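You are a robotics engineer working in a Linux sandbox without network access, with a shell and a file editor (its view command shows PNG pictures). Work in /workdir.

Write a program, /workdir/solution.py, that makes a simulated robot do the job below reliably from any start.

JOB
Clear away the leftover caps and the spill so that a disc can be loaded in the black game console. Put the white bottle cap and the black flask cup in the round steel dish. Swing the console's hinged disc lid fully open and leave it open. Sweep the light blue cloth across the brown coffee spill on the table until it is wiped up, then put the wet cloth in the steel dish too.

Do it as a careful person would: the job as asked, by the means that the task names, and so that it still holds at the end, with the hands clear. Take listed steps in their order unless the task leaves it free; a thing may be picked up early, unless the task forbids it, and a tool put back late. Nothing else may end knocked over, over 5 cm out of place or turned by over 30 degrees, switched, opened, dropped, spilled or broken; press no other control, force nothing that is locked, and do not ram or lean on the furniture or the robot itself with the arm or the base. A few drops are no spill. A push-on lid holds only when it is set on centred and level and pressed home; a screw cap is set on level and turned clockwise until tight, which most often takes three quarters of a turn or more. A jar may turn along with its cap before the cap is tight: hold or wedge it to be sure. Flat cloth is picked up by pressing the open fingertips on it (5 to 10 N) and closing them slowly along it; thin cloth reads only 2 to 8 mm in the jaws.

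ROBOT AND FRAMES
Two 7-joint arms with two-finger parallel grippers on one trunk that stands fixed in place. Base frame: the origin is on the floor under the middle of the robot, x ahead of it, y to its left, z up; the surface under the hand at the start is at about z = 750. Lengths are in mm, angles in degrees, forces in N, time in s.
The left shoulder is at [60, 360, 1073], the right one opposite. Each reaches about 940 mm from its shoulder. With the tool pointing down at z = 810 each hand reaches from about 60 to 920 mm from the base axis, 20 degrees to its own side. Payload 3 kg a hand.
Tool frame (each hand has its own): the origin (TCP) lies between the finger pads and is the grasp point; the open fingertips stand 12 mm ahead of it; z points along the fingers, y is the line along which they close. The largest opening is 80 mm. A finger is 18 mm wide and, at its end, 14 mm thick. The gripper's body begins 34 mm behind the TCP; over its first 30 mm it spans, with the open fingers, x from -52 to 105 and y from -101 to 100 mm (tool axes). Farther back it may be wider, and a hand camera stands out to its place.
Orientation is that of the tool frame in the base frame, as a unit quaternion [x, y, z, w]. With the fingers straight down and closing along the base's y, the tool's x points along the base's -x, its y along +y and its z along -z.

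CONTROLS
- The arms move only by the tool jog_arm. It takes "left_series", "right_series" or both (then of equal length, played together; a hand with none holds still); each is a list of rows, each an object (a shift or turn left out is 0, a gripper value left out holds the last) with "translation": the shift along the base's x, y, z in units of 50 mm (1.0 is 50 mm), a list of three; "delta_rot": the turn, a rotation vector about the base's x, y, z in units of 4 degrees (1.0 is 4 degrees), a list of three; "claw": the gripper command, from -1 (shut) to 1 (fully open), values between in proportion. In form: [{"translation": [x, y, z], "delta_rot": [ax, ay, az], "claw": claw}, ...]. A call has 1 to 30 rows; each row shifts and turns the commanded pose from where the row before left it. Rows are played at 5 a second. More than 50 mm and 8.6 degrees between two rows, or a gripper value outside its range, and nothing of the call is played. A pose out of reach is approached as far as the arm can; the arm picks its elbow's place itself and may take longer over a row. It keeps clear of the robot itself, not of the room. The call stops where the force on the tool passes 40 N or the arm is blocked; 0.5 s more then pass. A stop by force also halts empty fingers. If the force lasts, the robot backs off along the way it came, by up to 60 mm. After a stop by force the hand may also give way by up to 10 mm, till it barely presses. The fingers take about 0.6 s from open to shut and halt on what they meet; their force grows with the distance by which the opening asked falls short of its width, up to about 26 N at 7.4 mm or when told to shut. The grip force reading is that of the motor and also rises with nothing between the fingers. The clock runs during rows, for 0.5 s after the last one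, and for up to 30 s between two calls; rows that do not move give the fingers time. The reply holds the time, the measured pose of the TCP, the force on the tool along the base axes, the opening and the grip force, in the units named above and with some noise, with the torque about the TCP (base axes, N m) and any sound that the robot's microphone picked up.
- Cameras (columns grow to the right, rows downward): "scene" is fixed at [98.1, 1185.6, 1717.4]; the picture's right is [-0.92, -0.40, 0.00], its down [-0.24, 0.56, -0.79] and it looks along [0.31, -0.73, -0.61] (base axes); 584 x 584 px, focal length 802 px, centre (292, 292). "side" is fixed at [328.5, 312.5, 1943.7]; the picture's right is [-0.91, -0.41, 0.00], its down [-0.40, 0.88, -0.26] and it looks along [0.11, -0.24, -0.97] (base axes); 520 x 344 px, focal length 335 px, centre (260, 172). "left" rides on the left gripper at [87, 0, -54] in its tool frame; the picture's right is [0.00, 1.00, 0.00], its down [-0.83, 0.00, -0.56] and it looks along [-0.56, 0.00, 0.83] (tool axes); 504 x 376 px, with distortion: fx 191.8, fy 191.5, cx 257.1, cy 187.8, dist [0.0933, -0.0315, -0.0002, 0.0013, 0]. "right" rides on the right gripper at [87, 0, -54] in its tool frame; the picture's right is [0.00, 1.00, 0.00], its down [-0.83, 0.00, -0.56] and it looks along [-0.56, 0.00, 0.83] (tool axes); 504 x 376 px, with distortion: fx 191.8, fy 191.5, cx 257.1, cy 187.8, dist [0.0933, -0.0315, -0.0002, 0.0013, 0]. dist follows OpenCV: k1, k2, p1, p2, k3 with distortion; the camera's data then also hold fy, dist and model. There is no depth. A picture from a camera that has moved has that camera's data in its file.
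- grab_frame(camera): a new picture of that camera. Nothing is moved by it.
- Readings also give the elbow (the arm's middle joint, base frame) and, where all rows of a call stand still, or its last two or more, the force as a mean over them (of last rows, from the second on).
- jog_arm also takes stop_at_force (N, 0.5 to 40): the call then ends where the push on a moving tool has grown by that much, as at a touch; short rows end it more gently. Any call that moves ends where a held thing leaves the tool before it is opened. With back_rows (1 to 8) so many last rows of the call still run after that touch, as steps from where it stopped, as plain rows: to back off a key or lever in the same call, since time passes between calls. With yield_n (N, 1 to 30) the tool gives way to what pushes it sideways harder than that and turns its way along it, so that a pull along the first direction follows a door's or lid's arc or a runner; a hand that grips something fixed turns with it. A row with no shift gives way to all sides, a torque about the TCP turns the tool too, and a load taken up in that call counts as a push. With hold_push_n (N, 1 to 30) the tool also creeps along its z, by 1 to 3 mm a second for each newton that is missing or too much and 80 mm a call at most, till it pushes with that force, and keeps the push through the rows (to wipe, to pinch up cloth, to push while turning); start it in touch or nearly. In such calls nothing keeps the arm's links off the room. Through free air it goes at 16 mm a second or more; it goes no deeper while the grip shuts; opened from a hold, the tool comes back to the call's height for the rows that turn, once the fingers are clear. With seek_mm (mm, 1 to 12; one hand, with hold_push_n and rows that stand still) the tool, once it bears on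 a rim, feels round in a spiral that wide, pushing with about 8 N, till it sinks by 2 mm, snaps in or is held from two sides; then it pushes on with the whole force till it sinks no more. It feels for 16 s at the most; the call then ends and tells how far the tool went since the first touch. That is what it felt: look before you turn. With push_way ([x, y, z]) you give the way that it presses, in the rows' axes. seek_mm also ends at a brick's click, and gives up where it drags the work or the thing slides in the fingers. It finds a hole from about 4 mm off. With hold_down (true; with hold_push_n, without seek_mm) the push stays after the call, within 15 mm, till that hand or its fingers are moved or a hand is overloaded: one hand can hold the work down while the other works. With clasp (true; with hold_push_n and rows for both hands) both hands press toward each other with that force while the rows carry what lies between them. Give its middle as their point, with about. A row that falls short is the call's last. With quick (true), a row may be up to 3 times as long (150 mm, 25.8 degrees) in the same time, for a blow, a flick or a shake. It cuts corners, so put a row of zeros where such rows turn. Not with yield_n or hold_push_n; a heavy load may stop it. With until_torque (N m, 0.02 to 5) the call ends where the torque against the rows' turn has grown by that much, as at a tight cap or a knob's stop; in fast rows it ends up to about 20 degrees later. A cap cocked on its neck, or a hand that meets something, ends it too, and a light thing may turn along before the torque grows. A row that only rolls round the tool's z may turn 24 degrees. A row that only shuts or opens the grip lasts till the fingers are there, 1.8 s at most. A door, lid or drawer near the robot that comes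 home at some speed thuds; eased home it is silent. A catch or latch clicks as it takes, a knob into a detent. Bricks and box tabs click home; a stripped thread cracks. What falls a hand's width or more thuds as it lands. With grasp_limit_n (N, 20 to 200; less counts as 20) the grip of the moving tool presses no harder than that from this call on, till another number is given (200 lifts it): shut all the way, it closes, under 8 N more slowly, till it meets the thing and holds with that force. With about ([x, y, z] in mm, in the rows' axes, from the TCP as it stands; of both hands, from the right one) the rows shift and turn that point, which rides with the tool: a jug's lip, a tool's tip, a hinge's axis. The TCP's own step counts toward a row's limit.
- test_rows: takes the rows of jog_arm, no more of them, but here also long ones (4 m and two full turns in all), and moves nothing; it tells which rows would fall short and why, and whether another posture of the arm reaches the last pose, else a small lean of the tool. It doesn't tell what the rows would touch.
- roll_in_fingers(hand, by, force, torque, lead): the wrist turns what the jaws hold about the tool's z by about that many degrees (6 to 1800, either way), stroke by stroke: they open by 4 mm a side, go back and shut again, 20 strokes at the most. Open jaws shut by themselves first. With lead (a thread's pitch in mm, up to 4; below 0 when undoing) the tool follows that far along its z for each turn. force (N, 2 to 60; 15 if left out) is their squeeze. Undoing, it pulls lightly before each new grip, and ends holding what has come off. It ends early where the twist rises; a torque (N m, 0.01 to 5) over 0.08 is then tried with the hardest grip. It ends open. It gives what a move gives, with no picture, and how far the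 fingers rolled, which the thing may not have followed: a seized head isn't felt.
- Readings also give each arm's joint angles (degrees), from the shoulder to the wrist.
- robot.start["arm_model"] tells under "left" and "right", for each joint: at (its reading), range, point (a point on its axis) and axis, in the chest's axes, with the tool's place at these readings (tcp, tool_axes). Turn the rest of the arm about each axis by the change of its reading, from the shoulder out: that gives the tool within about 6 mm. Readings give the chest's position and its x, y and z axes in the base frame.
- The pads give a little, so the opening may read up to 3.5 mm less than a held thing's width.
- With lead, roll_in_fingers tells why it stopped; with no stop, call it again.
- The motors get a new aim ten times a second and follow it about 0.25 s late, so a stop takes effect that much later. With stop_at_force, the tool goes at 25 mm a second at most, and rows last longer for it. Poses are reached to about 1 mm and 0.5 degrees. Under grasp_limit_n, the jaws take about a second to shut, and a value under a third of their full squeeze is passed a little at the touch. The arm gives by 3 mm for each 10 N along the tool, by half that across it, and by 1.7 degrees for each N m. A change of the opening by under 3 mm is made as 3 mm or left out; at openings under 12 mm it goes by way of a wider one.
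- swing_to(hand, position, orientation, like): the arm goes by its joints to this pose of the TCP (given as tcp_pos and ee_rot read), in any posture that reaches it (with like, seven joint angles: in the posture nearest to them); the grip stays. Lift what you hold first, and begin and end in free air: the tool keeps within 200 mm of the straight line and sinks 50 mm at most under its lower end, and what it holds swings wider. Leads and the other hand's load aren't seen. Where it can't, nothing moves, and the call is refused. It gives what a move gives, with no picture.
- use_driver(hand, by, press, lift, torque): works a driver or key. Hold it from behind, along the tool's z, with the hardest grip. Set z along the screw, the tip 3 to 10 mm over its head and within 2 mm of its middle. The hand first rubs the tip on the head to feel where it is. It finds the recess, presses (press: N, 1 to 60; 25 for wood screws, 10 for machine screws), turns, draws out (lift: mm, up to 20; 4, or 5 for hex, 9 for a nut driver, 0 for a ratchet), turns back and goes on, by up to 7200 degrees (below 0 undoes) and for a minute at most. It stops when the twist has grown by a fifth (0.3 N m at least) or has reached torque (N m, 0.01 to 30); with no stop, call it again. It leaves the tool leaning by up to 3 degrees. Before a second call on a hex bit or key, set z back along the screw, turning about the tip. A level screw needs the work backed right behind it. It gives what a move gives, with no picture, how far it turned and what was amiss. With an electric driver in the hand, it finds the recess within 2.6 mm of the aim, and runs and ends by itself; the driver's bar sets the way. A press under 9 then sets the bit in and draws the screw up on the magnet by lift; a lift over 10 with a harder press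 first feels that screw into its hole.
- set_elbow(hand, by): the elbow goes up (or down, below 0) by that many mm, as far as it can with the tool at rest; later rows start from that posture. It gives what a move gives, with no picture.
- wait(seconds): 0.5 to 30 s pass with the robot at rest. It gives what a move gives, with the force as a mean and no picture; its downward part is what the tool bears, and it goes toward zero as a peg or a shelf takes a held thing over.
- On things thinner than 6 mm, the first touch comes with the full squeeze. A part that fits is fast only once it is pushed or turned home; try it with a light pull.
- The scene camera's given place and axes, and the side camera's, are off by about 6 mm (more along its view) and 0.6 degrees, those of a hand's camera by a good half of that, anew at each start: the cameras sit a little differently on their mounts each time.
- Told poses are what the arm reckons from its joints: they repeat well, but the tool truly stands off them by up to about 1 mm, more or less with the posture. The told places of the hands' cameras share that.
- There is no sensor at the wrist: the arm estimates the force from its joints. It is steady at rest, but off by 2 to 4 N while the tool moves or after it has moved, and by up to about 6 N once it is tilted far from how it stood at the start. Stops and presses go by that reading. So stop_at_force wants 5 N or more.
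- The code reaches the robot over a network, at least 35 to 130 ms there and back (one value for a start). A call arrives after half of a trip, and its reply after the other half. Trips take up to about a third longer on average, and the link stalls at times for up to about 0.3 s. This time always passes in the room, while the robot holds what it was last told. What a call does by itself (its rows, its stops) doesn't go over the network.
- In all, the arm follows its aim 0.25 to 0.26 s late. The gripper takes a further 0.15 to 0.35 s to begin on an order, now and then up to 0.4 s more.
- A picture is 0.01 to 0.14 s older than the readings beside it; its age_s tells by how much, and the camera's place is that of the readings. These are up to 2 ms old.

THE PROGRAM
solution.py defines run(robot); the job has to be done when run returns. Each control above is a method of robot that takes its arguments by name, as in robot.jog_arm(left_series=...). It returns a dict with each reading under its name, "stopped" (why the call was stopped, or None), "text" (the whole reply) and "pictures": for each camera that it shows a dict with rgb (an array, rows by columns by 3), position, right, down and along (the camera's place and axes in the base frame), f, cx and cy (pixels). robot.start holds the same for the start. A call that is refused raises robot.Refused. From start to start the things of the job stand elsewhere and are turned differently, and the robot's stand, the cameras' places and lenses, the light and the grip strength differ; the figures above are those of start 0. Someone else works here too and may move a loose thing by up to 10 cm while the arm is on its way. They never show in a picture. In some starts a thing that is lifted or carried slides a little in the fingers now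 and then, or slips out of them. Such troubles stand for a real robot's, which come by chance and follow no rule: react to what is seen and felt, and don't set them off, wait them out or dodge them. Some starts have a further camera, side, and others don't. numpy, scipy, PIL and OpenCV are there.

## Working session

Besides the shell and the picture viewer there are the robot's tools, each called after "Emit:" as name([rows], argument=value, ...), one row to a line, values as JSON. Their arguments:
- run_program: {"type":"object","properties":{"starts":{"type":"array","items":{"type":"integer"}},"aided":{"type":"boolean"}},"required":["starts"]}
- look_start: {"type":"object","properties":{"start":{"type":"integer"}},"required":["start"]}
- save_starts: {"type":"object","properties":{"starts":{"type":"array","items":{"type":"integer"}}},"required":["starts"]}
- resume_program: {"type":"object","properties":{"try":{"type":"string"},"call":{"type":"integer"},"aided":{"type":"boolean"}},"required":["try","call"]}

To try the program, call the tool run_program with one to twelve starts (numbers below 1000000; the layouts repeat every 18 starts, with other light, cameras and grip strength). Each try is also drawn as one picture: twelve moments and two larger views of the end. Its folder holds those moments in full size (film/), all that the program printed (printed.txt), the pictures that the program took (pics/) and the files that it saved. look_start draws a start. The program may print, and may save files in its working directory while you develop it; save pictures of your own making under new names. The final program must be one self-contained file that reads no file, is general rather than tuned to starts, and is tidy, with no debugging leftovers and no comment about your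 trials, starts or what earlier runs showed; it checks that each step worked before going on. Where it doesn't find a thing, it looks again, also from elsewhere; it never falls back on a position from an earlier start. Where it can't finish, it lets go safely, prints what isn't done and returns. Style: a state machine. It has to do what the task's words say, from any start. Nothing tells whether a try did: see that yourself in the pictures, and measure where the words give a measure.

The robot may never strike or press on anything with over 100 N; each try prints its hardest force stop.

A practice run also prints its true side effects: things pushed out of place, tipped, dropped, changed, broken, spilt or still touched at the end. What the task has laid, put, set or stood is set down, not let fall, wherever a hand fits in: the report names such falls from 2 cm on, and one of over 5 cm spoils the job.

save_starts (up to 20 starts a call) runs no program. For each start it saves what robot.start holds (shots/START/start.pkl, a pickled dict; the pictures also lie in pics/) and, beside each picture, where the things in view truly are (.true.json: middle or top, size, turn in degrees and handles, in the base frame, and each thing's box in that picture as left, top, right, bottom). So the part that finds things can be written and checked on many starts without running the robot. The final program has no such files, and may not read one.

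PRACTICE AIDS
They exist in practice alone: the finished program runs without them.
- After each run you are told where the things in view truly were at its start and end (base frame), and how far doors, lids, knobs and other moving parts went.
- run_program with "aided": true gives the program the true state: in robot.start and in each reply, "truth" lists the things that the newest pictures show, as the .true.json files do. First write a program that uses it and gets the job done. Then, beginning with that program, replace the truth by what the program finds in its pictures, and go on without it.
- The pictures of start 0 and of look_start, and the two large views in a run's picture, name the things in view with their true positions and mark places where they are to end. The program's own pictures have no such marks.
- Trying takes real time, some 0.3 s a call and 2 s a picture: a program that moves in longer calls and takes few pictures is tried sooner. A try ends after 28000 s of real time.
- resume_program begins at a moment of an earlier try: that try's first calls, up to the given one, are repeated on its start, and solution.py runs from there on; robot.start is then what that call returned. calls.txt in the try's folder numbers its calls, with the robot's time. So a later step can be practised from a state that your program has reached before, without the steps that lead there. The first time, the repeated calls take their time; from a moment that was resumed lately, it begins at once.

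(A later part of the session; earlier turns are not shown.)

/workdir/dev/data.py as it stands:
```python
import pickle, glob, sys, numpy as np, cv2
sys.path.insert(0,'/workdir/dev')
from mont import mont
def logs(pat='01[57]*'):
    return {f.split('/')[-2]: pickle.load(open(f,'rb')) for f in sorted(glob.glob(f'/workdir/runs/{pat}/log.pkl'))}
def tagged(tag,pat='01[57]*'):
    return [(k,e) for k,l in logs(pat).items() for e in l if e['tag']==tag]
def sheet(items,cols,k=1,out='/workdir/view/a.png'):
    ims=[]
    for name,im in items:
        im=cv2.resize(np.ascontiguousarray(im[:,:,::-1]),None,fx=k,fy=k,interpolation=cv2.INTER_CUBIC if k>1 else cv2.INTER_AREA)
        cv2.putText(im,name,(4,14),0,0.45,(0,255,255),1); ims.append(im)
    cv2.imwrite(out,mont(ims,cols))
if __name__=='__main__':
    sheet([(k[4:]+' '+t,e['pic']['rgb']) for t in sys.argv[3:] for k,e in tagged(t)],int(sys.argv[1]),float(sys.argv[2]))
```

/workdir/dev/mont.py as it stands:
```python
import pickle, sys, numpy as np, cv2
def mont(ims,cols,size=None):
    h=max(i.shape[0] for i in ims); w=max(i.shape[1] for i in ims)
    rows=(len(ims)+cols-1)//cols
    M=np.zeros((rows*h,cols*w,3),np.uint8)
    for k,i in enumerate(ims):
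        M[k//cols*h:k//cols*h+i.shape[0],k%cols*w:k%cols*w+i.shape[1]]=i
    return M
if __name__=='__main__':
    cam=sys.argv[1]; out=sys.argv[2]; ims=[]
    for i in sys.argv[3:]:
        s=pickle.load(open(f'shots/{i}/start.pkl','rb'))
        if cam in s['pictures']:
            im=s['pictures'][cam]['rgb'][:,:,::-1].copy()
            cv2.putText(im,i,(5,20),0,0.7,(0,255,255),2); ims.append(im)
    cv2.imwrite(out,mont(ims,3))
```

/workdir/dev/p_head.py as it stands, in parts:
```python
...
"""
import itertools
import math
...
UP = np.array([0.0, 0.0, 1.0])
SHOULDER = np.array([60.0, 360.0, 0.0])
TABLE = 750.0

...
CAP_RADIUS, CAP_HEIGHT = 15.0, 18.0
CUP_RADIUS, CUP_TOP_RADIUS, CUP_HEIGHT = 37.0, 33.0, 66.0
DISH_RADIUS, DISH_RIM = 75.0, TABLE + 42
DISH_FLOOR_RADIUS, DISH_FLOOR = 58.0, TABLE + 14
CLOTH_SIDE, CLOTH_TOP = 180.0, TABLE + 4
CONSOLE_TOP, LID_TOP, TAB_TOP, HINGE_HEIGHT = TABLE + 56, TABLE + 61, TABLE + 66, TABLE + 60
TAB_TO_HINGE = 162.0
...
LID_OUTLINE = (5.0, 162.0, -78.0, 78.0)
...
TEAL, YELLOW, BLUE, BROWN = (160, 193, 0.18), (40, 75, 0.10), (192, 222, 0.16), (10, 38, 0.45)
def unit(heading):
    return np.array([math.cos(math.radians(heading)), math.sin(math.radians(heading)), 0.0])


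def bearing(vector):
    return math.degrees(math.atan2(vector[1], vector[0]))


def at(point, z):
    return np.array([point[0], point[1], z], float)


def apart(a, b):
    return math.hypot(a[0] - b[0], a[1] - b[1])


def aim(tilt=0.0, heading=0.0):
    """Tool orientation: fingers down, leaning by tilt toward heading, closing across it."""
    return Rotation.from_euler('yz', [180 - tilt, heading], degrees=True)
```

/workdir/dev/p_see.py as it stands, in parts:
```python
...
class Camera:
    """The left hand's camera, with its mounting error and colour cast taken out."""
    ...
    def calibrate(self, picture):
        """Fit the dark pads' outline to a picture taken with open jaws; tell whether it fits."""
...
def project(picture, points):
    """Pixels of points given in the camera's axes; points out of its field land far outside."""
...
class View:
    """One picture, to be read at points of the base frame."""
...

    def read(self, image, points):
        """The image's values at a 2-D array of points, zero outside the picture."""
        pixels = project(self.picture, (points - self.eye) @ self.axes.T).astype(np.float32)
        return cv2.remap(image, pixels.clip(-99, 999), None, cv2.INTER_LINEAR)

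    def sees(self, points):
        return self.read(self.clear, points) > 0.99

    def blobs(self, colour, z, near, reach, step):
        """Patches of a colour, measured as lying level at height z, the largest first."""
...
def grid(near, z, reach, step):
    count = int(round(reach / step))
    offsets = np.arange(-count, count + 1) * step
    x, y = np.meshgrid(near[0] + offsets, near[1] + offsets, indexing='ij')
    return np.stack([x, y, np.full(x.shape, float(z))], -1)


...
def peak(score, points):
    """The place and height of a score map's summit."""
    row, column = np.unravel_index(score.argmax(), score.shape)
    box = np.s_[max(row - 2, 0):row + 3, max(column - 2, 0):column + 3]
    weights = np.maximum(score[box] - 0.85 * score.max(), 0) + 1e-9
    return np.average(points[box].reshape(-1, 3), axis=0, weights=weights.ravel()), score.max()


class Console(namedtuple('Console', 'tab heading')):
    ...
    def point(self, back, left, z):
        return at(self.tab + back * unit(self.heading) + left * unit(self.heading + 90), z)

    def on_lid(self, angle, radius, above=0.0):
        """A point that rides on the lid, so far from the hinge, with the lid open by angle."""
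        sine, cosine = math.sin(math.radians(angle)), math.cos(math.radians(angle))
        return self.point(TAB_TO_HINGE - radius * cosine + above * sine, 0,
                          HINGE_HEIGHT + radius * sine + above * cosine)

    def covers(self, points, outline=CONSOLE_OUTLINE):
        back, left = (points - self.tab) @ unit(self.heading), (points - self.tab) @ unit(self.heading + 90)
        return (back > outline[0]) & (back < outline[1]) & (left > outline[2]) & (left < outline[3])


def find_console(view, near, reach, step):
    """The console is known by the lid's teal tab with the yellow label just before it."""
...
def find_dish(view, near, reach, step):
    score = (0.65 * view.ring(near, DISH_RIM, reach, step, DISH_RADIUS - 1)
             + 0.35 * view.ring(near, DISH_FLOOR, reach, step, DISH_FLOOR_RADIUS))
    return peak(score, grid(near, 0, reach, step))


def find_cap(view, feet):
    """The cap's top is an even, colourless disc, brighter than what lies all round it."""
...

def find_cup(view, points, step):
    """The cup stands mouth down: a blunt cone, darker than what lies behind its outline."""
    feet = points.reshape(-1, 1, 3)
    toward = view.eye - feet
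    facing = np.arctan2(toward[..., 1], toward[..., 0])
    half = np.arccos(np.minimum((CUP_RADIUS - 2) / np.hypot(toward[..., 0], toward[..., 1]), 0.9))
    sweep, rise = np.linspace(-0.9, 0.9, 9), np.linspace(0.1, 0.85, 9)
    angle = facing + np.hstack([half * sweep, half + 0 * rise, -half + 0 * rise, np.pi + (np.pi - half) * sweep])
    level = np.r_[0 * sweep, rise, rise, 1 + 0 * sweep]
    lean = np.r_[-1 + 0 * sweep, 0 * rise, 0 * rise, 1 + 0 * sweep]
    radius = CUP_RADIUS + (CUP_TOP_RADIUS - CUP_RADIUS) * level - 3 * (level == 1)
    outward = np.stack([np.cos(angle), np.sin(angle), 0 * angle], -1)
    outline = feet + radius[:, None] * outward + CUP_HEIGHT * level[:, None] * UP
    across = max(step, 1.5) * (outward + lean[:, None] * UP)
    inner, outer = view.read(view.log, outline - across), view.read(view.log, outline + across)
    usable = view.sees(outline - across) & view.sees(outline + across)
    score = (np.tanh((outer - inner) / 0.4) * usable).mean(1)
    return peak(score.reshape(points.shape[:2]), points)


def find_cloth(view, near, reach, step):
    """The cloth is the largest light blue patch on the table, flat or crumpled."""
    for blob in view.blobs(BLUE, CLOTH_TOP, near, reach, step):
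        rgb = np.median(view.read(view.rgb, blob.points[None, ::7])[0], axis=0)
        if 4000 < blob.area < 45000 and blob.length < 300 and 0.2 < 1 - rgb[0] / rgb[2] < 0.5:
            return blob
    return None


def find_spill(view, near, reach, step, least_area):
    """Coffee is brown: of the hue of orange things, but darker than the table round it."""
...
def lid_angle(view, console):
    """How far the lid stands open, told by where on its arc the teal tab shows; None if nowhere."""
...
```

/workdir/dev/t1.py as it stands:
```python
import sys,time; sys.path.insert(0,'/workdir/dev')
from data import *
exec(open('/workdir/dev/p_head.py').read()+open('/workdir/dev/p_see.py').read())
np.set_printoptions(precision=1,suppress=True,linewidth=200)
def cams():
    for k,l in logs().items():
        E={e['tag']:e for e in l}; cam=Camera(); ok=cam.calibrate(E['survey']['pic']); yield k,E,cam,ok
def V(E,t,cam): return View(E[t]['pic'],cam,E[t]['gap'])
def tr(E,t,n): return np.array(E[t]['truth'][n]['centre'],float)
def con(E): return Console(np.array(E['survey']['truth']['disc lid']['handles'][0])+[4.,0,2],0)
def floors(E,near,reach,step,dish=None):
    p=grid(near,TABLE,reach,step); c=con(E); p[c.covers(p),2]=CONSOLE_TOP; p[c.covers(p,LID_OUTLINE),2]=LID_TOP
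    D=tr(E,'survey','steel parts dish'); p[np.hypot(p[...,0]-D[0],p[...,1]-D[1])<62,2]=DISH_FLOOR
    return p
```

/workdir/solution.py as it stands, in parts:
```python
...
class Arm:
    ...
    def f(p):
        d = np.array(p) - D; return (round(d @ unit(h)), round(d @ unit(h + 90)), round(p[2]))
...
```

View /workdir/view/a.png

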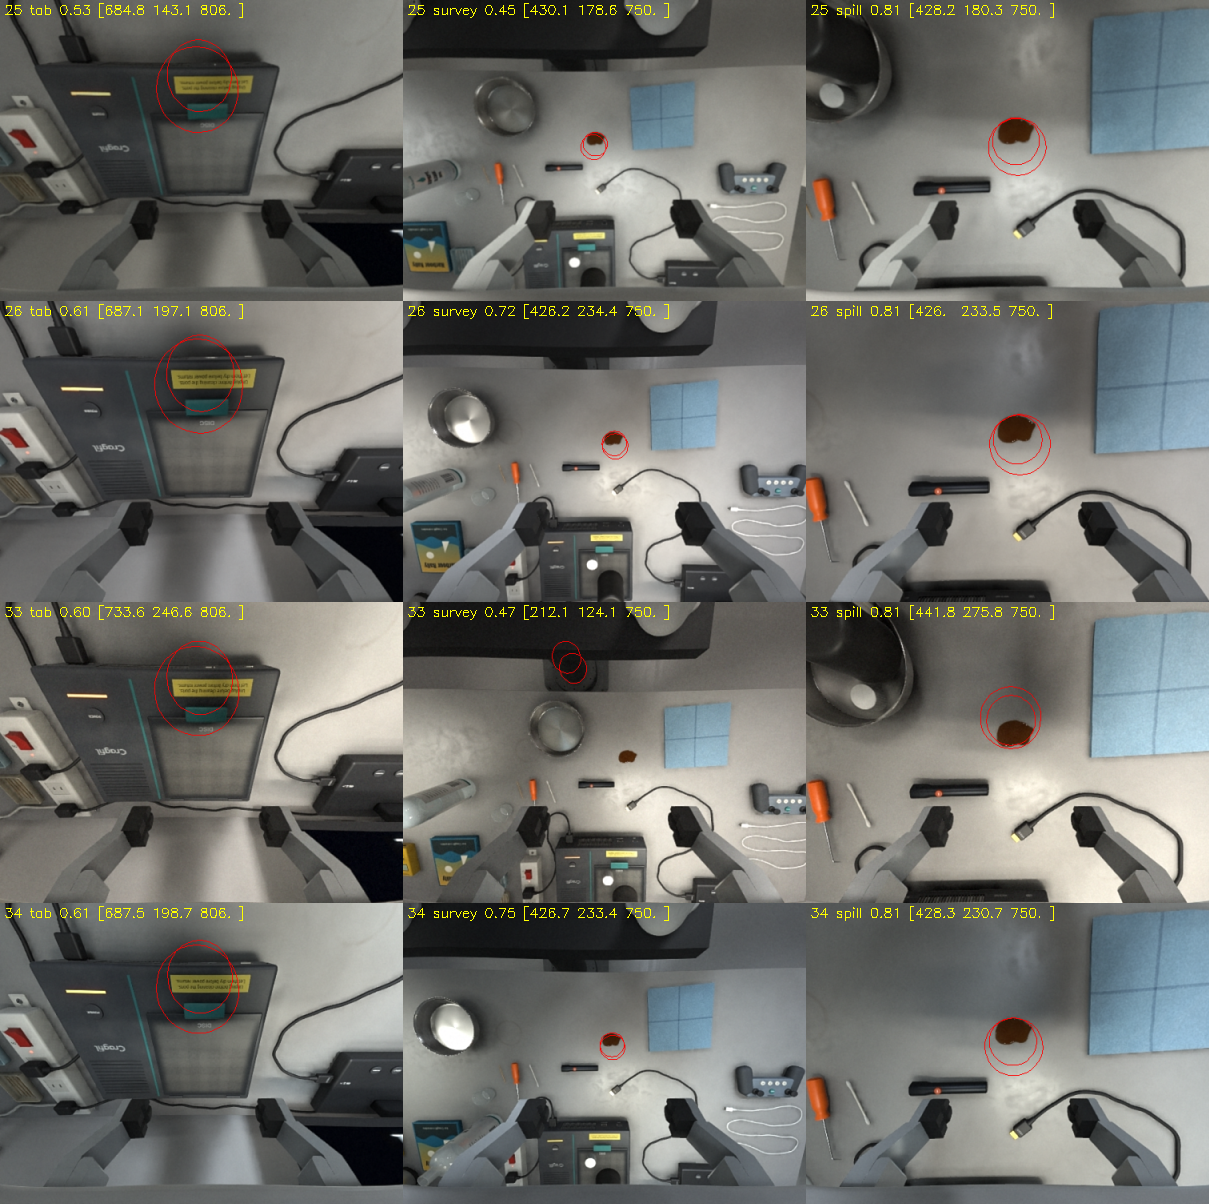

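```bash
cd /workdir; python3 - <<'EOF'
s=open('dev/p_see.py').read()
a=s.index("def find_cup("); b=s.index("def find_cloth(")
s=s[:a]+'''def find_cup(view, feet, step):
    """The cup stands mouth down: a blunt cone, darker than what lies behind its outline."""
    centres = feet.reshape(-1, 1, 3)
    x, y, height = np.moveaxis(view.eye - centres, -1, 0)
    overhang = CUP_TOP_RADIUS * height - CUP_RADIUS * (height - CUP_HEIGHT)
    half = np.arccos(np.clip(overhang / (CUP_HEIGHT * np.hypot(x, y) + 1), -1, 1))

    # The outline runs along the near foot, up one side, round the far top and down the other side.
    foot, side, top = np.linspace(-0.9, 0.9, 9), np.linspace(0.1, 0.85, 7), np.linspace(-0.92, 0.92, 13)
    angle = np.arctan2(y, x) + np.hstack([half * foot, half + 0 * side, np.pi + (np.pi - half) * top, 0 * side - half])
    level = np.r_[0 * foot, side, 1 + 0 * top, side[::-1]][:, None]
    radius = CUP_RADIUS + (CUP_TOP_RADIUS - CUP_RADIUS) * level - 3 * (level == 1)
    outward = np.stack([np.cos(angle), np.sin(angle), 0 * angle], -1)
    outline = centres + radius * outward + CUP_HEIGHT * level * UP
    across = max(step, 1.5) * (outward + (1.0 * (level == 1) - (level == 0)) * UP)

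    pixels = view.pixels(outline)
    length = np.linalg.norm(np.roll(pixels, 1, axis=1) - np.roll(pixels, -1, axis=1), axis=2) + 0.1
    contrast = np.tanh((view.read(view.log, outline + across) - view.read(view.log, outline - across)) / 0.4)
    contrast *= view.sees(outline + across) & view.sees(outline - across)
    score = np.average(contrast, axis=1, weights=length).reshape(feet.shape[:2])
    middle = view.read(view.rgb, feet + 0.5 * CUP_HEIGHT * UP)
    return peak(score * (np.ptp(middle, axis=2) < 20), feet)


'''+s[b:]
s=s.replace('''    def read(self, image, points):
        """The image's values at a 2-D array of points, zero outside the picture."""
        pixels = project(self.picture, (points - self.eye) @ self.axes.T).astype(np.float32)
        return cv2.remap(image, pixels.clip(-99, 999), None, cv2.INTER_LINEAR)
''','''    def pixels(self, points):
        return project(self.picture, (points - self.eye) @ self.axes.T).clip(-99, 999)

    def read(self, image, points):
        """The image's values at a 2-D array of points, zero outside the picture."""
        return cv2.remap(image, self.pixels(points).astype(np.float32), None, cv2.INTER_LINEAR)
''')
open('dev/p_see.py','w').write(s)
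EOF
cat > dev/t3.py <<'EOF'
exec(open('/workdir/dev/t1.py').read())
for k,E,cam,ok in cams():
    c=con(E); s=k[9:]; D=tr(E,'survey','steel parts dish'); C=tr(E,'survey','flask cup')
    for t,r,st in(('console',150,3),('cup far',120,3),('cup far',12,.75),('cup mid',12,.75),('cup near',12,.75)):
        p,q=find_cup(V(E,t,cam),floors(E,C+3,r,st),st); s+=f' {(p-C)[:2]}{q:.2f}'
    s+=' dish'
    for t in('dish cup',):
        p,q=find_cup(V(E,t,cam),floors(E,tr(E,t,"flask cup"),50,1.5),1.5); s+=f' {(p-tr(E,t,"flask cup"))[:2]}{q:.2f}'
    s+=' neg'+''.join(' %.2f'%find_cup(V(E,t,cam),floors(E,n,r,4),4)[1] for t,n,r in(('dish',D,150),('tab',c.tab,200),('survey',[400,150],250),('spill',[450,200],200)))
    print(s)
EOF
python3 dev/t3.py
```

```text
21 [ 1.6 -0.4]0.83 [ 1.  -0.8]0.84 [ 1.4 -0.5]0.75 [-1.5 -0.2]0.91 [ 1.5 -0.4]0.83 dish [-18.5 -10.4]0.34 neg 0.37 0.44 0.43 0.40
22 [ 3.  -0.7]0.82 [ 2.1 -0.2]0.82 [ 2.3 -0.1]0.77 [1.5 0.7]0.91 [4.3 0.6]0.93 dish [ 1.9 -2.9]0.85 neg 0.31 0.42 0.40 0.39
23 [-0.   0.4]0.85 [-1.1  1.4]0.83 [0.  1.3]0.77 [-1.5  1.8]0.91 [0.1 1. ]0.84 dish [-19.5 -10.6]0.36 neg 0.38 0.53 0.40 0.37
24 [ 1.7 -2.4]0.82 [ 1.1 -1.6]0.80 [ 2.2 -1.7]0.76 [0.7 0.3]0.91 [ 0.9 -0. ]0.90 dish [ 5.3 -1.1]0.76 neg 0.49 0.42 0.47 0.43
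25 [ 2.1 -2.4]0.83 [ 1.1 -1.9]0.83 [ 1.5 -1.9]0.75 [ 0.8 -1.5]0.91 [ 4.3 -1.7]0.91 dish [-22.5 -16.1]0.40 neg 0.38 0.39 0.40 0.44
26 [ 1.  -1.1]0.81 [-1.4 -0.1]0.85 [ 0.6 -0.1]0.76 [-1.4  0.6]0.91 [-0.7 -0.3]0.81 dish [ 0.9 -4.9]0.42 neg 0.37 0.52 0.42 0.36
33 [ 1.3 -0.7]0.84 [0.7 0.2]0.84 [0.8 0.3]0.77 [0.  0.1]0.91 [1.5 0.3]0.97 dish [-17.5 -12.7]0.35 neg 0.50 0.51 0.45 0.45
34 [ 1.3 -0.5]0.83 [-0.2 -0.4]0.83 [ 0.1 -0.1]0.77 [ 0.1 -0.5]0.92 [0.9 0.2]0.92 dish [ 1.1 -5.5]0.41 neg 0.37 0.45 0.44 0.37
40 [-0.6  0.2]0.82 [-1.4  0.1]0.83 [-0.7  0.2]0.77 [-1.5 -0. ]0.91 [ 0.8 -0. ]0.93 dish [-0.3 -5.3]0.45 neg 0.36 0.55 0.41 0.35
42 [-1.3 -0.7]0.83 [-1.2  0.3]0.84 [-0.7  0.3]0.75 [-2.1  0.9]0.89 [0.8 0.5]0.91 dish [-0.4 -4.1]0.43 neg 0.52 0.52 0.44 0.38
```

```bash
cd /workdir; cat > dev/p_arm.py <<'EOF'
# ---------------------------------------------------------------------------------------------
# Moving


class Trouble(Exception):
    """A step did not go as planned."""


class Arm:
    """One arm, moved along paths of (position, orientation) poses."""

    def __init__(self, robot, side):
        self.robot, self.side = robot, side
        self.note(robot.start)
        self.opening = self.gap

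    def note(self, reply):
        self.pos = np.array(reply[self.side + '_tcp_pos'], float)
        self.rot = Rotation.from_quat(reply[self.side + '_ee_rot'])
        self.gap = reply[self.side + '_finger_gap']

    @property
    def holding(self):
        return self.opening == 0 and self.gap > 1.5

    def rows(self, path, step, turn=8.0):
        rows, pos, rot = [], self.pos, self.rot
        for next_pos, next_rot in path:
            shift, spin = next_pos - pos, (next_rot * rot.inv()).as_rotvec(degrees=True)
            count = max(1, math.ceil(np.linalg.norm(shift) / step), math.ceil(np.linalg.norm(spin) / turn))
            rows += [{'translation': (shift / count / 50).tolist(), 'delta_rot': (spin / count / 4).tolist()}] * count
            pos, rot = next_pos, next_rot
        return rows

    def play(self, rows, **options):
        """Play rows; tell whether an awaited touch ended them."""
        for first in range(0, len(rows), 30):
            reply = self.robot.jog_arm(**{self.side + '_series': rows[first:first + 30]}, **options)
            self.note(reply)
            if reply['stopped']:
                if 'stop_at_force' in options and 'force' in reply['stopped']:
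                    return True
                raise Trouble(reply['stopped'])
        return False

    def follow(self, path, step=40.0, opening=None, **options):
        """Follow a path to its end or to an awaited touch; tell whether there was a touch."""
        rows = self.rows(path, step)
        if opening is not None:
            self.opening = opening
            rows[0] = dict(rows[0], claw=opening / 40 - 1)
        touched = self.play(rows, **options)
        if not touched and np.linalg.norm(self.pos - path[-1][0]) > 15:
            raise Trouble(f'the {self.side} hand did not get to {np.round(path[-1][0]).tolist()}')
        return touched

    def move(self, pos, rot=None, **options):
        return self.follow([(pos, self.rot if rot is None else rot)], **options)

    def rise(self, height, step=25.0):
        self.move(self.pos + height * UP, step=step)

    def travel(self, pos, rot, opening=80):
        """Take the empty hand over everything that stands on the table."""
        height = max(CRUISE, pos[2])
        path = [(at(self.pos, CRUISE), self.rot)] if self.pos[2] < CRUISE - 10 else []
        if apart(self.pos, pos) < 60 and self.pos[2] > LID_TOP + CUP_HEIGHT + 20:
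            height, path = pos[2], []
        self.follow(path + [(at(pos, height), rot), (pos, rot)], opening=opening)

    def reaches(self, path):
        reply = self.robot.test_rows(**{self.side + '_series': self.rows(path, 400, 90)})
        return 'fall short' not in reply['text']

    def grip(self, opening):
        self.opening = opening
        self.play([{'claw': opening / 40 - 1}])

    def touch_down(self, lowest, expected):
        """Sink gently until the hand bears on something; an early touch has to be felt twice."""
        for _ in range(4):
            before = self.pos[2]
            if not self.move(at(self.pos, lowest), step=3, stop_at_force=5.5):
                return False
            if self.pos[2] < expected + 3 or before - self.pos[2] < 2:
                break
        return True

    def pinch(self):
        """Press the open fingertips on cloth and close them slowly along it."""
        claws = np.linspace(self.opening / 40 - 1, -1, int(self.opening / 5) + 1)[1:]
        self.opening = 0
        self.play([{}] * 4 + [{'claw': claw} for claw in claws.tolist()] + [{}] * 3, hold_push_n=7)


def hand_outline(opening):
    """Points on the fingers and the underside of the gripper and its camera, in the tool's axes."""
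    jaw = opening / 2
    fingers = [(x, side * y, z) for x in (-9, 9) for side in (-1, 1)
               for y, z in ((jaw, 12), (jaw + 14, 12), (jaw, -12), (jaw + 24, -12))]
    body = itertools.product((-20, 0, 20), np.linspace(-101, 101, 15), [-34])
    boxes = itertools.product((-57, -45, -33, 72, 90, 108), np.linspace(-40, 40, 5), [-46])
    return np.array(fingers + list(body) + list(boxes), float)


def room_beside_cup(cup, pos, rot, opening):
    points = pos + rot.apply(hand_outline(opening)) - cup
    return np.maximum(np.hypot(points[:, 0], points[:, 1]) - CUP_RADIUS, points[:, 2] - CUP_HEIGHT).min()


EOF
sed -i 's/^TABLE = 750.0$/TABLE = 750.0\nCRUISE = TABLE + 215    # at this height the fingers pass over everything on the table/' dev/p_head.py
cat > dev/t4.py <<'EOF'
exec(open('/workdir/dev/t1.py').read()+open('/workdir/dev/p_arm.py').read())
for t in(0,12,20,28): print(t,[round(room_beside_cup(np.array([820,270,811]),np.array([750,220,826]),aim(t,h),52)) for h in range(-45,61,15)])
EOF
python3 dev/t4.py
```

```text
0 [-17, -17, -5, -5, -5, -5, -5, -5]
12 [-16, -13, 3, 3, 6, 6, 6, 6]
20 [-12, -8, 8, 8, 12, 12, 12, 12]
28 [-12, -3, 11, 16, 16, 20, 19, 16]
```

```bash
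cd /workdir; cat > dev/p_job.py <<'EOF'
# ---------------------------------------------------------------------------------------------
# The job

LOOKOUTS = [((430, 220, 1130), -25, 0), ((430, 0, 1070), -25, 0), ((620, 200, 1070), -10, 0),
            ((460, 480, 1100), -25, 0), ((480, -120, 1060), -15, -45)]
TRIES = 6


class Job:
    """A state machine: each state does one step, checks it and returns the state to go on with."""

    def __init__(self, robot):
        self.robot, self.arm, self.camera = robot, Arm(robot, 'left'), Camera()
        self.view = self.console = self.cloth = None
        self.places = {}                # where each thing was last seen
        self.hang = 0.0                 # how far the held thing hangs below the hand
        self.grasp_tilt = 0.0
        self.lid = 0.0                  # the lid's angle
        self.free_side = 0.0            # heading from the cup in the dish to the room left beside it
        self.todo = {'park the right hand and look round': self.prepare,
                     'put the bottle cap in the dish': self.take_cap,
                     'put the flask cup in the dish': self.take_cup,
                     'open the disc lid': self.check_lid,
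                     'wipe up the spill': self.take_cloth,
                     'put the cloth in the dish': self.take_corner}

    def run(self):
        visits, state = Counter(), self.prepare
        while state and visits[state] < TRIES:
            visits[state] += 1
            try:
                state = state()
            except (Trouble, self.robot.Refused) as trouble:
                print(f'{state.__name__}: {trouble}')
                self.let_go()
                state = self.current_step()
        self.let_go()
        self.withdraw()
        print('Not done: ' + '; '.join(self.todo) if self.todo else 'All done.')

    def current_step(self):
        return next(iter(self.todo.values()), None)

    def next_step(self):
        del self.todo[next(iter(self.todo))]
        return self.current_step()

    def let_go(self):
        """Set down whatever is held, and come up with open jaws."""
        arm = self.arm
        with contextlib.suppress(Trouble, self.robot.Refused):
            if arm.holding:
                arm.move(at(arm.pos, TABLE + 14), step=5, stop_at_force=7)
        with contextlib.suppress(Trouble, self.robot.Refused):
            arm.grip(min(80, arm.gap + 20))
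            if arm.pos[2] < CRUISE - 10:
                arm.move(at(arm.pos, CRUISE), step=20, stop_at_force=15)

    def withdraw(self):
        with contextlib.suppress(Trouble, self.robot.Refused):
            self.go_to_lookout(LOOKOUTS[0])

    # Looking

    def picture(self):
        return self.robot.grab_frame(camera='left')['pictures']['left']

    def look(self):
        self.view = View(self.picture(), self.camera, self.arm.gap)

    def go_to_lookout(self, lookout):
        self.arm.travel(np.array(lookout[0], float), aim(*lookout[1:]))

    def floor(self, near, reach, step):
        """A grid of the places where something could stand: table, console, shut lid or dish."""
        points = grid(near, TABLE, reach, step)
        if self.console:
            points[self.console.covers(points), 2] = CONSOLE_TOP
            points[self.console.covers(points, LID_OUTLINE), 2] = LID_TOP
        if 'dish' in self.places:
            inside = np.linalg.norm((points - self.places['dish'])[..., :2], axis=2) < DISH_FLOOR_RADIUS
            points[inside, 2] = DISH_FLOOR
        return points

    def spot(self, name, near, reach):
        """Find a thing in the newest picture, within reach of a point; remember and return its place."""
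        view, place, coarse = self.view, None, 3.0 if reach > 40 else 1.5
        if name == 'console':
            console = find_console(view, near, reach, max(0.6, reach / 220))
            if console:
                self.console, place = console, console.tab
        elif name == 'dish':
            rough, _ = find_dish(view, near, reach, coarse)
            fine, score = find_dish(view, rough, 9, 1.5)
            place = fine if score > (0.3 if self.arm.holding and reach < 40 else 0.42) else None
        elif name == 'cap':
            rough, _ = find_cap(view, self.floor(near, reach, coarse))
            fine, score = find_cap(view, self.floor(rough, 6, 0.75))
            place = fine if score > 0.55 else None
        elif name == 'cup':
            rough, _ = find_cup(view, self.floor(near, reach, coarse + 1), coarse + 1)
            fine, score = find_cup(view, self.floor(rough, 7, 0.7), 2.0)
            place = fine if score > 0.64 else None
        elif name == 'cloth':
            self.cloth = find_cloth(view, near, reach + 100, 2.5)
            place = self.cloth and self.cloth.centre
        elif name == 'spill':
            spill = find_spill(view, near, reach, 1.5, 30 if reach < 150 else 300)
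            place = spill and spill.centre
        if place is not None:
            self.places[name] = place
        return place

    def station(self, name):
        """The pose from which a thing is well seen."""
        place = self.places[name]
        if name == 'dish':
            heading = bearing(place - SHOULDER)
            height = max(CRUISE - 10, DISH_RIM + 60 + self.hang * self.arm.holding)
            return at(place + 40 * unit(heading), height), aim(-25, heading)
        if name == 'console':
            return self.console.point(26, 0, CRUISE - 10), aim(0, self.console.heading)
        if place[2] > DISH_RIM:
            return at(place - 80 * unit(0), CRUISE + 20), aim(-5)
        return at(place + 50 * unit(bearing(place - SHOULDER)), CRUISE - 10), aim(-22)

    def search(self, name):
        for lookout in LOOKOUTS:
            self.go_to_lookout(lookout)
            self.look()
            if self.spot(name, self.arm.pos + 70 * unit(0), 360) is not None:
                return
        raise Trouble(f'the {name} is nowhere to be seen')

    def sight(self, name, slack=30):
        """Look at a thing from close by; follow it if it has been moved, search if it is gone."""
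        for _ in range(4):
            if name not in self.places:
                self.search(name)
            expected = self.places[name]
            self.arm.travel(*self.station(name))
            self.look()
            place = self.spot(name, expected, 140)
            if place is None:
                del self.places[name]
            elif apart(place, expected) < slack:
                return place
        raise Trouble(f'the {name} is not where it seemed to be')

    def still_there(self, name, slack):
        """A last look before a grasp."""
        expected = self.places[name]
        self.look()
        place = self.spot(name, expected, 20)
        return place is not None and apart(place, expected) < slack

    # Getting ready

    def prepare(self):
        right = Arm(self.robot, 'right')
        right.follow([(at(right.pos, 1050), right.rot), (np.array([330.0, -560.0, 1040.0]), aim(0, -35))])
        for lookout in LOOKOUTS:
            self.go_to_lookout(lookout)
            picture = self.picture()
            if self.camera.calibrate(picture):
                break
        self.view = View(picture, self.camera, self.arm.gap)
        for name in ('console', 'dish', 'cloth', 'spill'):
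            self.spot(name, self.arm.pos + 70 * unit(0), 400)
        self.sight('dish')
        self.sight('console')
        self.places['cap'] = self.places['cup'] = self.console.point(TAB_TO_HINGE / 2, 0, LID_TOP)
        return self.next_step()

    # The cap and the cup

    def take_cap(self):
        arm = self.arm
        cap = self.sight('cap', slack=90)
        cup = self.spot('cup', cap, 160)
        grasp, heading = cap + 16 * UP, 0 if cap[2] > DISH_RIM else bearing(cap - SHOULDER) / 2

        def merit(choice):
            room = 6 if cup is None else min(6, room_beside_cup(cup, grasp, aim(*choice), 52))
            return room - 0.05 * abs(choice[0] - 12) - 0.01 * abs(choice[1] - heading)

        choices = sorted(itertools.product((0, 12, 20, 28), range(-75, 76, 15)), key=merit, reverse=True)
        tilt, heading = next((c for c in choices[:12] if arm.reaches([(grasp, aim(*c))])), choices[0])
        rot = aim(tilt, heading)
        back = rot.apply(-UP)
        arm.travel(grasp + 75 * back, rot, opening=52)
        if not self.still_there('cap', 10):
            return self.take_cap
        grasp = self.places['cap'] + 16 * UP
        arm.move(grasp + 30 * back, step=20, stop_at_force=12)
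        arm.move(grasp, step=5, stop_at_force=8)
        if np.linalg.norm(arm.pos - grasp) > 6:
            raise Trouble('the fingers met something above the cap')
        arm.grip(0)
        if not 13 < arm.gap < 35:
            raise Trouble('the cap is not in the fingers')
        self.hang, self.grasp_tilt = 16, tilt
        in_the_way = cup is not None and cup[0] < grasp[0] + 30
        arm.move(arm.pos + (90 if in_the_way else 35) * back, step=20)
        return self.put_cap

    def carry_to_dish(self, height, beyond):
        """Bring the held thing over the dish, from the robot's side of it, and see that the dish is there."""
        arm, dish = self.arm, self.places['dish']
        heading = bearing(dish - SHOULDER)
        over = at(dish + beyond * unit(heading), height), aim(0, heading)
        if apart(arm.pos, dish) > 200:
            level = max(arm.pos[2], DISH_RIM + 25 + self.hang)
            arm.follow([(at(arm.pos, level), arm.rot), (at(dish + [50, 140, 0], level), aim(0, heading / 2))], step=30)
        arm.follow([(at(arm.pos, max(arm.pos[2], height)), arm.rot), over], step=30)
        if not self.still_there('dish', 15):
            self.sight('dish')
        if not arm.holding:
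            raise Trouble('the fingers are empty')
        return self.places['dish']

    def set_in_dish(self, spot, rot, expected):
        """Lower the held thing until it stands on the dish's floor; tell whether it does."""
        arm = self.arm
        arm.follow([(at(spot, DISH_RIM + self.hang + 25), rot)], step=25)
        if not arm.move(at(spot, expected + 12), step=10, stop_at_force=9):
            arm.touch_down(expected - 7, expected)
        if arm.pos[2] > expected + 18:
            arm.rise(40)
            return False
        return True

    def put_cap(self):
        arm = self.arm
        dish = self.carry_to_dish(DISH_RIM + 70, 40)
        heading = bearing(dish - SHOULDER) + 62
        if not self.set_in_dish(dish + 42 * unit(heading), aim(max(0, self.grasp_tilt - 12), heading), DISH_FLOOR + 19):
            return self.put_cap
        self.places['cap'] = at(arm.pos, DISH_FLOOR)
        arm.grip(arm.gap + 11)
        arm.rise(70)
        dish = self.sight('dish')
        cap = self.spot('cap', dish, 70)
        if cap is None or not 30 < apart(cap, dish) < DISH_RADIUS - 15:
            return self.take_cap
        return self.next_step()

    def take_cup(self):
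        arm = self.arm
        cup = self.sight('cup', slack=90)
        heading = -5 if cup[2] > DISH_RIM else bearing(cup - SHOULDER) / 2
        ahead, lift = unit(heading), 46 * UP
        tilt = next((t for t in (15, 22, 30) if arm.reaches([(cup + lift, aim(t, heading))])), 30)
        arm.travel(cup + lift - 60 * ahead + 40 * UP, aim(30, heading))
        if not self.still_there('cup', 10):
            return self.take_cup
        grasp = self.places['cup'] + lift
        arm.move(grasp - 58 * ahead, aim(tilt, heading), step=20)
        if arm.move(grasp, step=10, stop_at_force=12):
            raise Trouble('the fingers met something before the cup')
        arm.grip(0)
        if not 62 < arm.gap < 78:
            raise Trouble('the cup is not in the fingers')
        self.hang, self.grasp_tilt = 52, tilt
        arm.move(arm.pos + 25 * UP - 10 * ahead, step=15)
        return self.put_cup

    def put_cup(self):
        arm, before = self.arm, self.places['dish']
        dish = self.carry_to_dish(DISH_RIM + 85, 40)
        heading, cap = bearing(dish - SHOULDER), self.places['cap'] + dish - before
        self.places['cap'] = cap
        self.free_side = max(heading + np.arange(-90, 91, 5), key=lambda side: min(
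            apart(dish - 26 * unit(side), cap), CUP_RADIUS + CAP_RADIUS + 5) - 0.01 * abs(side - heading))
        if not self.set_in_dish(dish - 26 * unit(self.free_side), aim(self.grasp_tilt, heading), DISH_FLOOR + 47):
            return self.put_cup
        self.places['cup'] = at(arm.pos, DISH_FLOOR)
        arm.grip(80)
        arm.rise(60, step=15)
        dish = self.sight('dish')
        if not self.cup_in(dish):
            return self.take_cup
        return self.next_step()

    def cup_in(self, dish):
        """The cup's top shows dark where it was set."""
        view = self.view
        top = view.read(view.grey, grid(dish - 26 * unit(self.free_side), DISH_FLOOR + CUP_HEIGHT, 16, 2))
        table = view.read(view.grey, grid(dish, TABLE, 130, 5))
        return np.median(top) < 0.7 * np.percentile(table, 70)

    # The lid

    def check_lid(self):
        console = self.console
        self.arm.travel(console.point(20, 0, LID_TOP + 270), aim(10, console.heading))
        self.look()
        angle = lid_angle(self.view, console)
        if angle is None or angle < 6:
            self.sight('console')
            self.lid = 0.0
            return self.lift_lid
        if angle > 92 and self.lid > 95:
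            return self.next_step()
        self.lid = angle
        return self.lift_lid if angle < 55 else self.push_lid

    def lift_lid(self):
        """Pinch the tab by its ends and take it round the hinge, far enough to get under the lid."""
        arm, console = self.arm, self.console
        hold = np.array([-2.0, 0.0, 6.0])

        def pose(angle):
            rot = aim(max(0, angle - 25) / 2, console.heading)
            return console.on_lid(angle, TAB_TO_HINGE + 5, 4) - rot.apply(hold), rot

        pos, rot = pose(self.lid)
        arm.travel(pos + 40 * UP, rot, opening=72)
        if self.lid == 0:
            arm.move(pos + 8 * UP, step=15, stop_at_force=12)
            if not arm.touch_down(pos[2] - 8, pos[2] - 1) or arm.pos[2] > pos[2] + 3:
                raise Trouble('the fingertips did not land beside the tab')
            arm.rise(1.5)
            hold = arm.rot.inv().apply(console.on_lid(0, TAB_TO_HINGE + 5, 4) - arm.pos)
        else:
            arm.move(pos, step=5, stop_at_force=8)
        arm.grip(0)
        if not 44 < arm.gap < 56:
            raise Trouble('the tab is not in the fingers')
        self.hang = 0
        angles = [a for a in (1, 2, 3, 4, 6, *range(8, 66, 3)) if a > self.lid]
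        with contextlib.suppress(Trouble):
            arm.follow([pose(angle) for angle in angles])
        lifted = arm.gap > 44 and np.linalg.norm(arm.pos - pose(angles[-1])[0]) < 12
        arm.grip(72)
        arm.move(arm.pos - 50 * unit(console.heading) + 20 * UP)
        self.lid = angles[-1]
        return self.push_lid if lifted else self.check_lid

    def push_lid(self):
        """Push the lid's underside with the shut fingertips until it rests on its stop."""
        arm, console = self.arm, self.console
        rot, tip = aim(50, console.heading), np.array([-9.0, 0.0, 12.0])

        def pose(angle, gap=0.0):
            return console.on_lid(angle, 138, -3 - gap) - rot.apply(tip), rot

        start = min(self.lid, 90)
        arm.follow([(pose(start, 50)[0] + 30 * UP, rot), pose(start, 12)], opening=0)
        arm.follow([pose(angle) for angle in np.arange(start, 93.1, 3)])
        for _ in range(3):
            touched = arm.follow([pose(a) for a in np.arange(max(self.lid, 93), 108, 0.7)], stop_at_force=6)
            reach = arm.pos + arm.rot.apply(tip) - console.on_lid(0, 0)
            self.lid = math.degrees(math.atan2(reach[2], -reach @ unit(console.heading)))
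            if not touched or self.lid > 98:
                break
        arm.move(arm.pos - 70 * unit(console.heading))
        return self.check_lid

    # The spill and the cloth

    def pinch_cloth(self, point, heading, opening):
        arm = self.arm
        arm.travel(at(point, CLOTH_TOP + 110), aim(0, heading), opening=opening)
        arm.move(at(point, CLOTH_TOP + 60))
        if not arm.move(at(point, CLOTH_TOP + 20), step=10, stop_at_force=9):
            arm.touch_down(CLOTH_TOP, CLOTH_TOP + 12)
        arm.pinch()
        if not 1.5 < arm.gap < 20:
            raise Trouble('the cloth is not in the fingers')

    def take_cloth(self):
        self.sight('spill')
        centre = self.sight('cloth')
        outward = unit(bearing(centre - SHOULDER))
        self.pinch_cloth(centre + np.clip(285 - apart(centre, SHOULDER), 0, 60) * outward, 0, 80)
        self.hang = 120
        return self.wipe

    def wipe(self):
        """Press the cloth on the table and draw it to and fro across the spill, then off to the side."""
        arm, spill = self.arm, self.places['spill']
        middle = at(spill - 15 * unit(0), arm.pos[2])
        along = unit(bearing(middle - arm.pos))
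        stops = [middle + distance * along for distance in (25, -40, 25, -205)]
        arm.follow([(stop, arm.rot) for stop in stops], step=12, hold_push_n=6)
        self.places['cloth'] = at(arm.pos, CLOTH_TOP)
        arm.grip(80)
        arm.rise(40)
        arm.travel(*self.station('spill'))
        self.look()
        if self.spot('spill', spill, 100) is not None:
            return self.take_cloth
        cloth = self.spot('cloth', self.places['cloth'], 140)
        if cloth is not None and np.linalg.norm(self.cloth.points - spill, axis=1).min() < 30:
            return self.take_cloth
        return self.next_step()

    def take_corner(self):
        """Held near a corner, the cloth hangs slim enough to go in beside the cup."""
        arm = self.arm
        centre = self.sight('cloth')
        spokes = self.cloth.points - centre
        corner = spokes[np.argmax(np.linalg.norm(spokes, axis=1) + spokes @ unit(CORNER))]
        heading = bearing(corner)
        self.pinch_cloth(centre + corner - 38 * unit(heading), heading, 50)
        self.hang = 190
        arm.move(at(arm.pos, DISH_RIM + 60 + self.hang), step=20)
        return self.put_cloth

    def put_cloth(self):
        arm = self.arm
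        dish = self.carry_to_dish(DISH_RIM + 60 + self.hang, 85)
        out, side = unit(self.free_side), unit(self.free_side + 90)
        path = [(at(dish + distance * out - 8 * side, DISH_RIM + height), aim(tilt, self.free_side))
                for distance, height, tilt in ((85, 200, 0), (75, 170, 0), (60, 130, 0), (45, 70, -10), (38, 8, -20))]
        arm.move(at(path[0][0], arm.pos[2]), path[0][1], step=20)
        arm.follow(path, step=6, stop_at_force=9)
        if arm.pos[2] > DISH_RIM + 50:
            arm.move(at(arm.pos, DISH_RIM + 60 + self.hang), step=20)
            return self.put_cloth
        self.places['cloth'] = at(arm.pos, CLOTH_TOP)
        arm.grip(30)
        arm.move(arm.pos + 110 * UP + 10 * out, step=15)
        return self.check_cloth

    def check_cloth(self):
        dish = self.sight('dish')
        points = [blob.points for blob in self.view.blobs(BLUE, DISH_RIM, dish, 150, 2)]
        distances = np.linalg.norm((np.vstack(points + [np.zeros((0, 3))]) - dish)[:, :2], axis=1)
        inside, outside = 4 * np.sum(distances < DISH_RADIUS + 3), 4 * np.sum(distances >= DISH_RADIUS + 3)
        print('cloth in/out', inside, outside)
        if inside < 3000 or outside > 3500:
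            return self.take_corner
        return self.next_step()


def run(robot):
    Job(robot).run()
EOF
sed -i 's/^import itertools$/import contextlib\nimport itertools/' dev/p_head.py
cat > dev/p_dbg.py <<'EOF'


# ---- development logging
import pickle, sys
CORNER = 40
def run(robot):
    job = Job(robot); log = []
    pic0, spot0 = job.picture, job.spot
    def picture():
        p = pic0(); f = sys._getframe(1); names = []
        while f and f.f_code.co_name != 'run': names.append(f.f_code.co_name); f = f.f_back
        log.append(dict(tag='/'.join(n for n in names[::-1] if n not in ('look', 'wrapped')), pic=p, gap=job.arm.gap, pos=job.arm.pos, quat=job.arm.rot.as_quat(), found={}, places=dict(job.places)))
        return p
    def spot(name, near, reach):
        p = spot0(name, near, reach); log[-1]['found'][name] = p
        if p is None or (reach < 300 and apart(p, near) > 12 and name in ('dish', 'console')): print('  ', len(log) - 1, log[-1]['tag'], name, None if p is None else p.round().tolist())
        return p
    job.picture, job.spot = picture, spot
    trail = []
    for n in 'take_cap put_cap take_cup put_cup check_lid lift_lid push_lid take_cloth wipe take_corner put_cloth check_cloth'.split():
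        def wrap(f):
            def wrapped(): trail.append(f.__name__); return f()
            wrapped.__name__ = f.__name__; return wrapped
        setattr(job, n, wrap(getattr(job, n)))
    job.todo = {k: getattr(job, v.__name__) for k, v in job.todo.items()}
    try: job.run()
    finally:
        pickle.dump(log, open('log.pkl', 'wb'))
        print(len(trail), ' '.join(trail) if len(trail) != 13 else 'plain', 'lid', round(job.lid, 1), 'pics', len(log))
EOF
cat > dev/build.sh <<'EOF'
#!/bin/sh
cd /workdir; cat dev/p_head.py dev/p_see.py dev/p_arm.py dev/p_job.py > solution.py
[ "$1" = final ] || cat dev/p_dbg.py >> solution.py
python3 -m py_compile solution.py; python3 -m pyflakes solution.py 2>/dev/null; wc -l solution.py
EOF
chmod +x dev/build.sh; dev/build.sh
```

```text
877 solution.py
```

Emit:
run_program(starts=[100,101])

```text
start 100: the program ran to its end; ended at 179 s after 98 calls; force stops 0; side effects: none; picture: runs/018_start100/film.png
truly, at the start (base frame, mm): bottle cap middle [800.0, 120.0, 819.0], turned -90.0 degrees; steel parts dish middle [390.0, -88.0, 771.0], turned 173.0 degrees; flask cup middle [870.0, 170.0, 844.0], turned -90.0 degrees; disc lid middle [846.0, 153.0, 809.0], turned to -0.0 degrees (shut 0.0, open 100.0); microfibre cloth middle [400.0, 378.0, 753.0], its own corners [[304.0, 461.0, 754.0], [316.0, 283.0, 753.0], [495.0, 295.0, 755.0], [484.0, 474.0, 753.0]], 100% lying open; alcohol bottle middle [730.0, -191.0, 846.0], turned 140.0 degrees; small glass dish middle [625.0, -195.0, 767.0], turned -90.0 degrees; console power button middle [772.0, 16.0, 807.0], slid to -0.0 (shut 0.0, open 2.0); power strip switch middle [822.0, -125.0, 783.0], turned to 12.0 degrees (shut -12.0, open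 12.0); console power plug middle [707.0, 2.0, 779.0], turned -90.0 degrees; hook pick middle [595.0, -105.0, 758.0], turned 1.0 degrees; console power cord middle [742.0, -54.0, 763.0]; wooden toothpick middle [565.0, -152.0, 751.0], turned 13.0 degrees; console mains plug middle [875.0, -118.0, 785.0], turned -90.0 degrees; cotton bud middle [570.0, -58.0, 752.0], turned 17.0 degrees; cotton bud middle [847.0, -231.0, 754.0], turned -1.0 degrees
truly, at the end (base frame, mm): bottle cap middle [434.0, -76.0, 773.0], turned -85.0 degrees; steel parts dish middle [389.0, -87.0, 771.0], turned 171.0 degrees; flask cup middle [376.0, -65.0, 797.0], turned -136.0 degrees; disc lid middle [940.0, 153.0, 890.0], turned to 100.0 degrees (shut 0.0, open 100.0); microfibre cloth middle [402.0, -119.0, 795.0], its own corners [[413.0, -142.0, 769.0], [413.0, -77.0, 766.0], [399.0, -190.0, 806.0], [441.0, -151.0, 804.0]], 24% lying open; flowered mug middle [609.0, -670.0, 802.0], turned -131.0 degrees; torch button middle [545.0, 70.0, 770.0], slid to -0.0 (shut 0.0, open 2.0); pocket torch middle [545.0, 85.0, 760.0], turned -90.0 degrees; console video plug middle [615.0, 197.0, 755.0], turned -140.0 degrees
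truly, parts that move: disc lid turns from 0 (shut) to 100 (open) degrees: -0 at the start, -0 to 100 on the way, 100 at the end; console power button slides from 0 (shut) to 2 (open) mm: -0 at the start, -0 to -0 on the way, -0 at the end; power strip switch turns from -12 (shut) to 12 (open) degrees: 12 at the start, 12 to 12 on the way, 12 at the end; right thumb stick turns from 0 (shut) to 20 (open) degrees: 0 at the start, 0 to 0 on the way, 0 at the end; torch button slides from 0 (shut) to 2 (open) mm: -0 at the start, -0 to -0 on the way, -0 at the end; monitor power button slides from 0 (shut) to 2 (open) mm: -0 at the start, -0 to -0 on the way, -0 at the end; monitor screen turns from -3 (shut) to 12 (open) degrees: -0 at the start, -0 to -0 on the way, -0 at the end; disc spindle turns from 0 (shut) to 360 (open) degrees: 0 at the start, 0 to 0 on the way, 0 at the end
   16 wipe spill None
cloth in/out 6604 1332
All done.
13 plain lid 98.5 pics 20

start 101: the program ran to its end; ended at 190 s after 98 calls; force stops 0; side effects: none; picture: runs/018_start101/film.png
truly, at the start (base frame, mm): bottle cap middle [750.0, 170.0, 819.0], turned -90.0 degrees; steel parts dish middle [357.0, -99.0, 771.0], turned -140.0 degrees; flask cup middle [820.0, 220.0, 844.0], turned -90.0 degrees; disc lid middle [796.0, 203.0, 809.0], turned to -0.0 degrees (shut 0.0, open 100.0); microfibre cloth middle [350.0, 428.0, 753.0], its own corners [[254.0, 511.0, 754.0], [266.0, 333.0, 753.0], [445.0, 345.0, 755.0], [434.0, 524.0, 753.0]], 100% lying open; alcohol bottle middle [685.0, -172.0, 846.0], turned -102.0 degrees; hook pick middle [545.0, -55.0, 758.0], turned 1.0 degrees; small glass dish middle [575.0, -145.0, 767.0], turned -90.0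 degrees; wooden toothpick middle [515.0, -102.0, 751.0], turned 13.0 degrees; cotton bud middle [520.0, -8.0, 752.0], turned 17.0 degrees; console power plug middle [657.0, 52.0, 779.0], turned -90.0 degrees; console power button middle [722.0, 66.0, 807.0], slid to -0.0 (shut 0.0, open 2.0); torch button middle [495.0, 120.0, 770.0], slid to -0.0 (shut 0.0, open 2.0); console power cord middle [692.0, -4.0, 763.0]; pocket torch middle [495.0, 135.0, 760.0], turned -90.0 degrees; console video plug middle [565.0, 247.0, 755.0], turned -140.0 degrees
truly, at the end (base frame, mm): bottle cap middle [402.0, -89.0, 773.0], turned -96.0 degrees; steel parts dish middle [357.0, -98.0, 771.0], turned -142.0 degrees; flask cup middle [343.0, -78.0, 797.0], turned -140.0 degrees; disc lid middle [890.0, 203.0, 890.0], turned to 100.0 degrees (shut 0.0, open 100.0); microfibre cloth middle [373.0, -121.0, 798.0], its own corners [[386.0, -152.0, 771.0], [391.0, -88.0, 785.0], [335.0, -166.0, 798.0], [392.0, -173.0, 792.0]], 22% lying open; flowered mug middle [559.0, -620.0, 802.0], turned -131.0 degrees; torch button middle [495.0, 120.0, 770.0], slid to -0.0 (shut 0.0, open 2.0); pocket torch middle [495.0, 135.0, 760.0], turned -90.0 degrees; console video plug middle [565.0, 247.0, 755.0], turned -140.0 degrees
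truly, parts that move: disc lid turns from 0 (shut) to 100 (open) degrees: -0 at the start, -0 to 100 on the way, 100 at the end; console power button slides from 0 (shut) to 2 (open) mm: -0 at the start, -0 to -0 on the way, -0 at the end; torch button slides from 0 (shut) to 2 (open) mm: -0 at the start, -0 to -0 on the way, -0 at the end; power strip switch turns from -12 (shut) to 12 (open) degrees: 12 at the start, 12 to 12 on the way, 12 at the end; monitor power button slides from 0 (shut) to 2 (open) mm: -0 at the start, -0 to -0 on the way, -0 at the end; monitor screen turns from -3 (shut) to 12 (open) degrees: -0 at the start, -0 to -0 on the way, -0 at the end; disc spindle turns from 0 (shut) to 360 (open) degrees: 0 at the start, 0 to 0 on the way, 0 at the end; right thumb stick turns from 0 (shut) to 20 (open) degrees: 0 at the start, 0 to 0 on the way, 0 at the end
   16 wipe spill None
cloth in/out 7092 180
All done.
13 plain lid 98.4 pics 20
```

```bash
cd /workdir; mkdir -p keep; cp solution.py keep/v1.py; cp dev/p_*.py keep/
```

```text
(no output)
```

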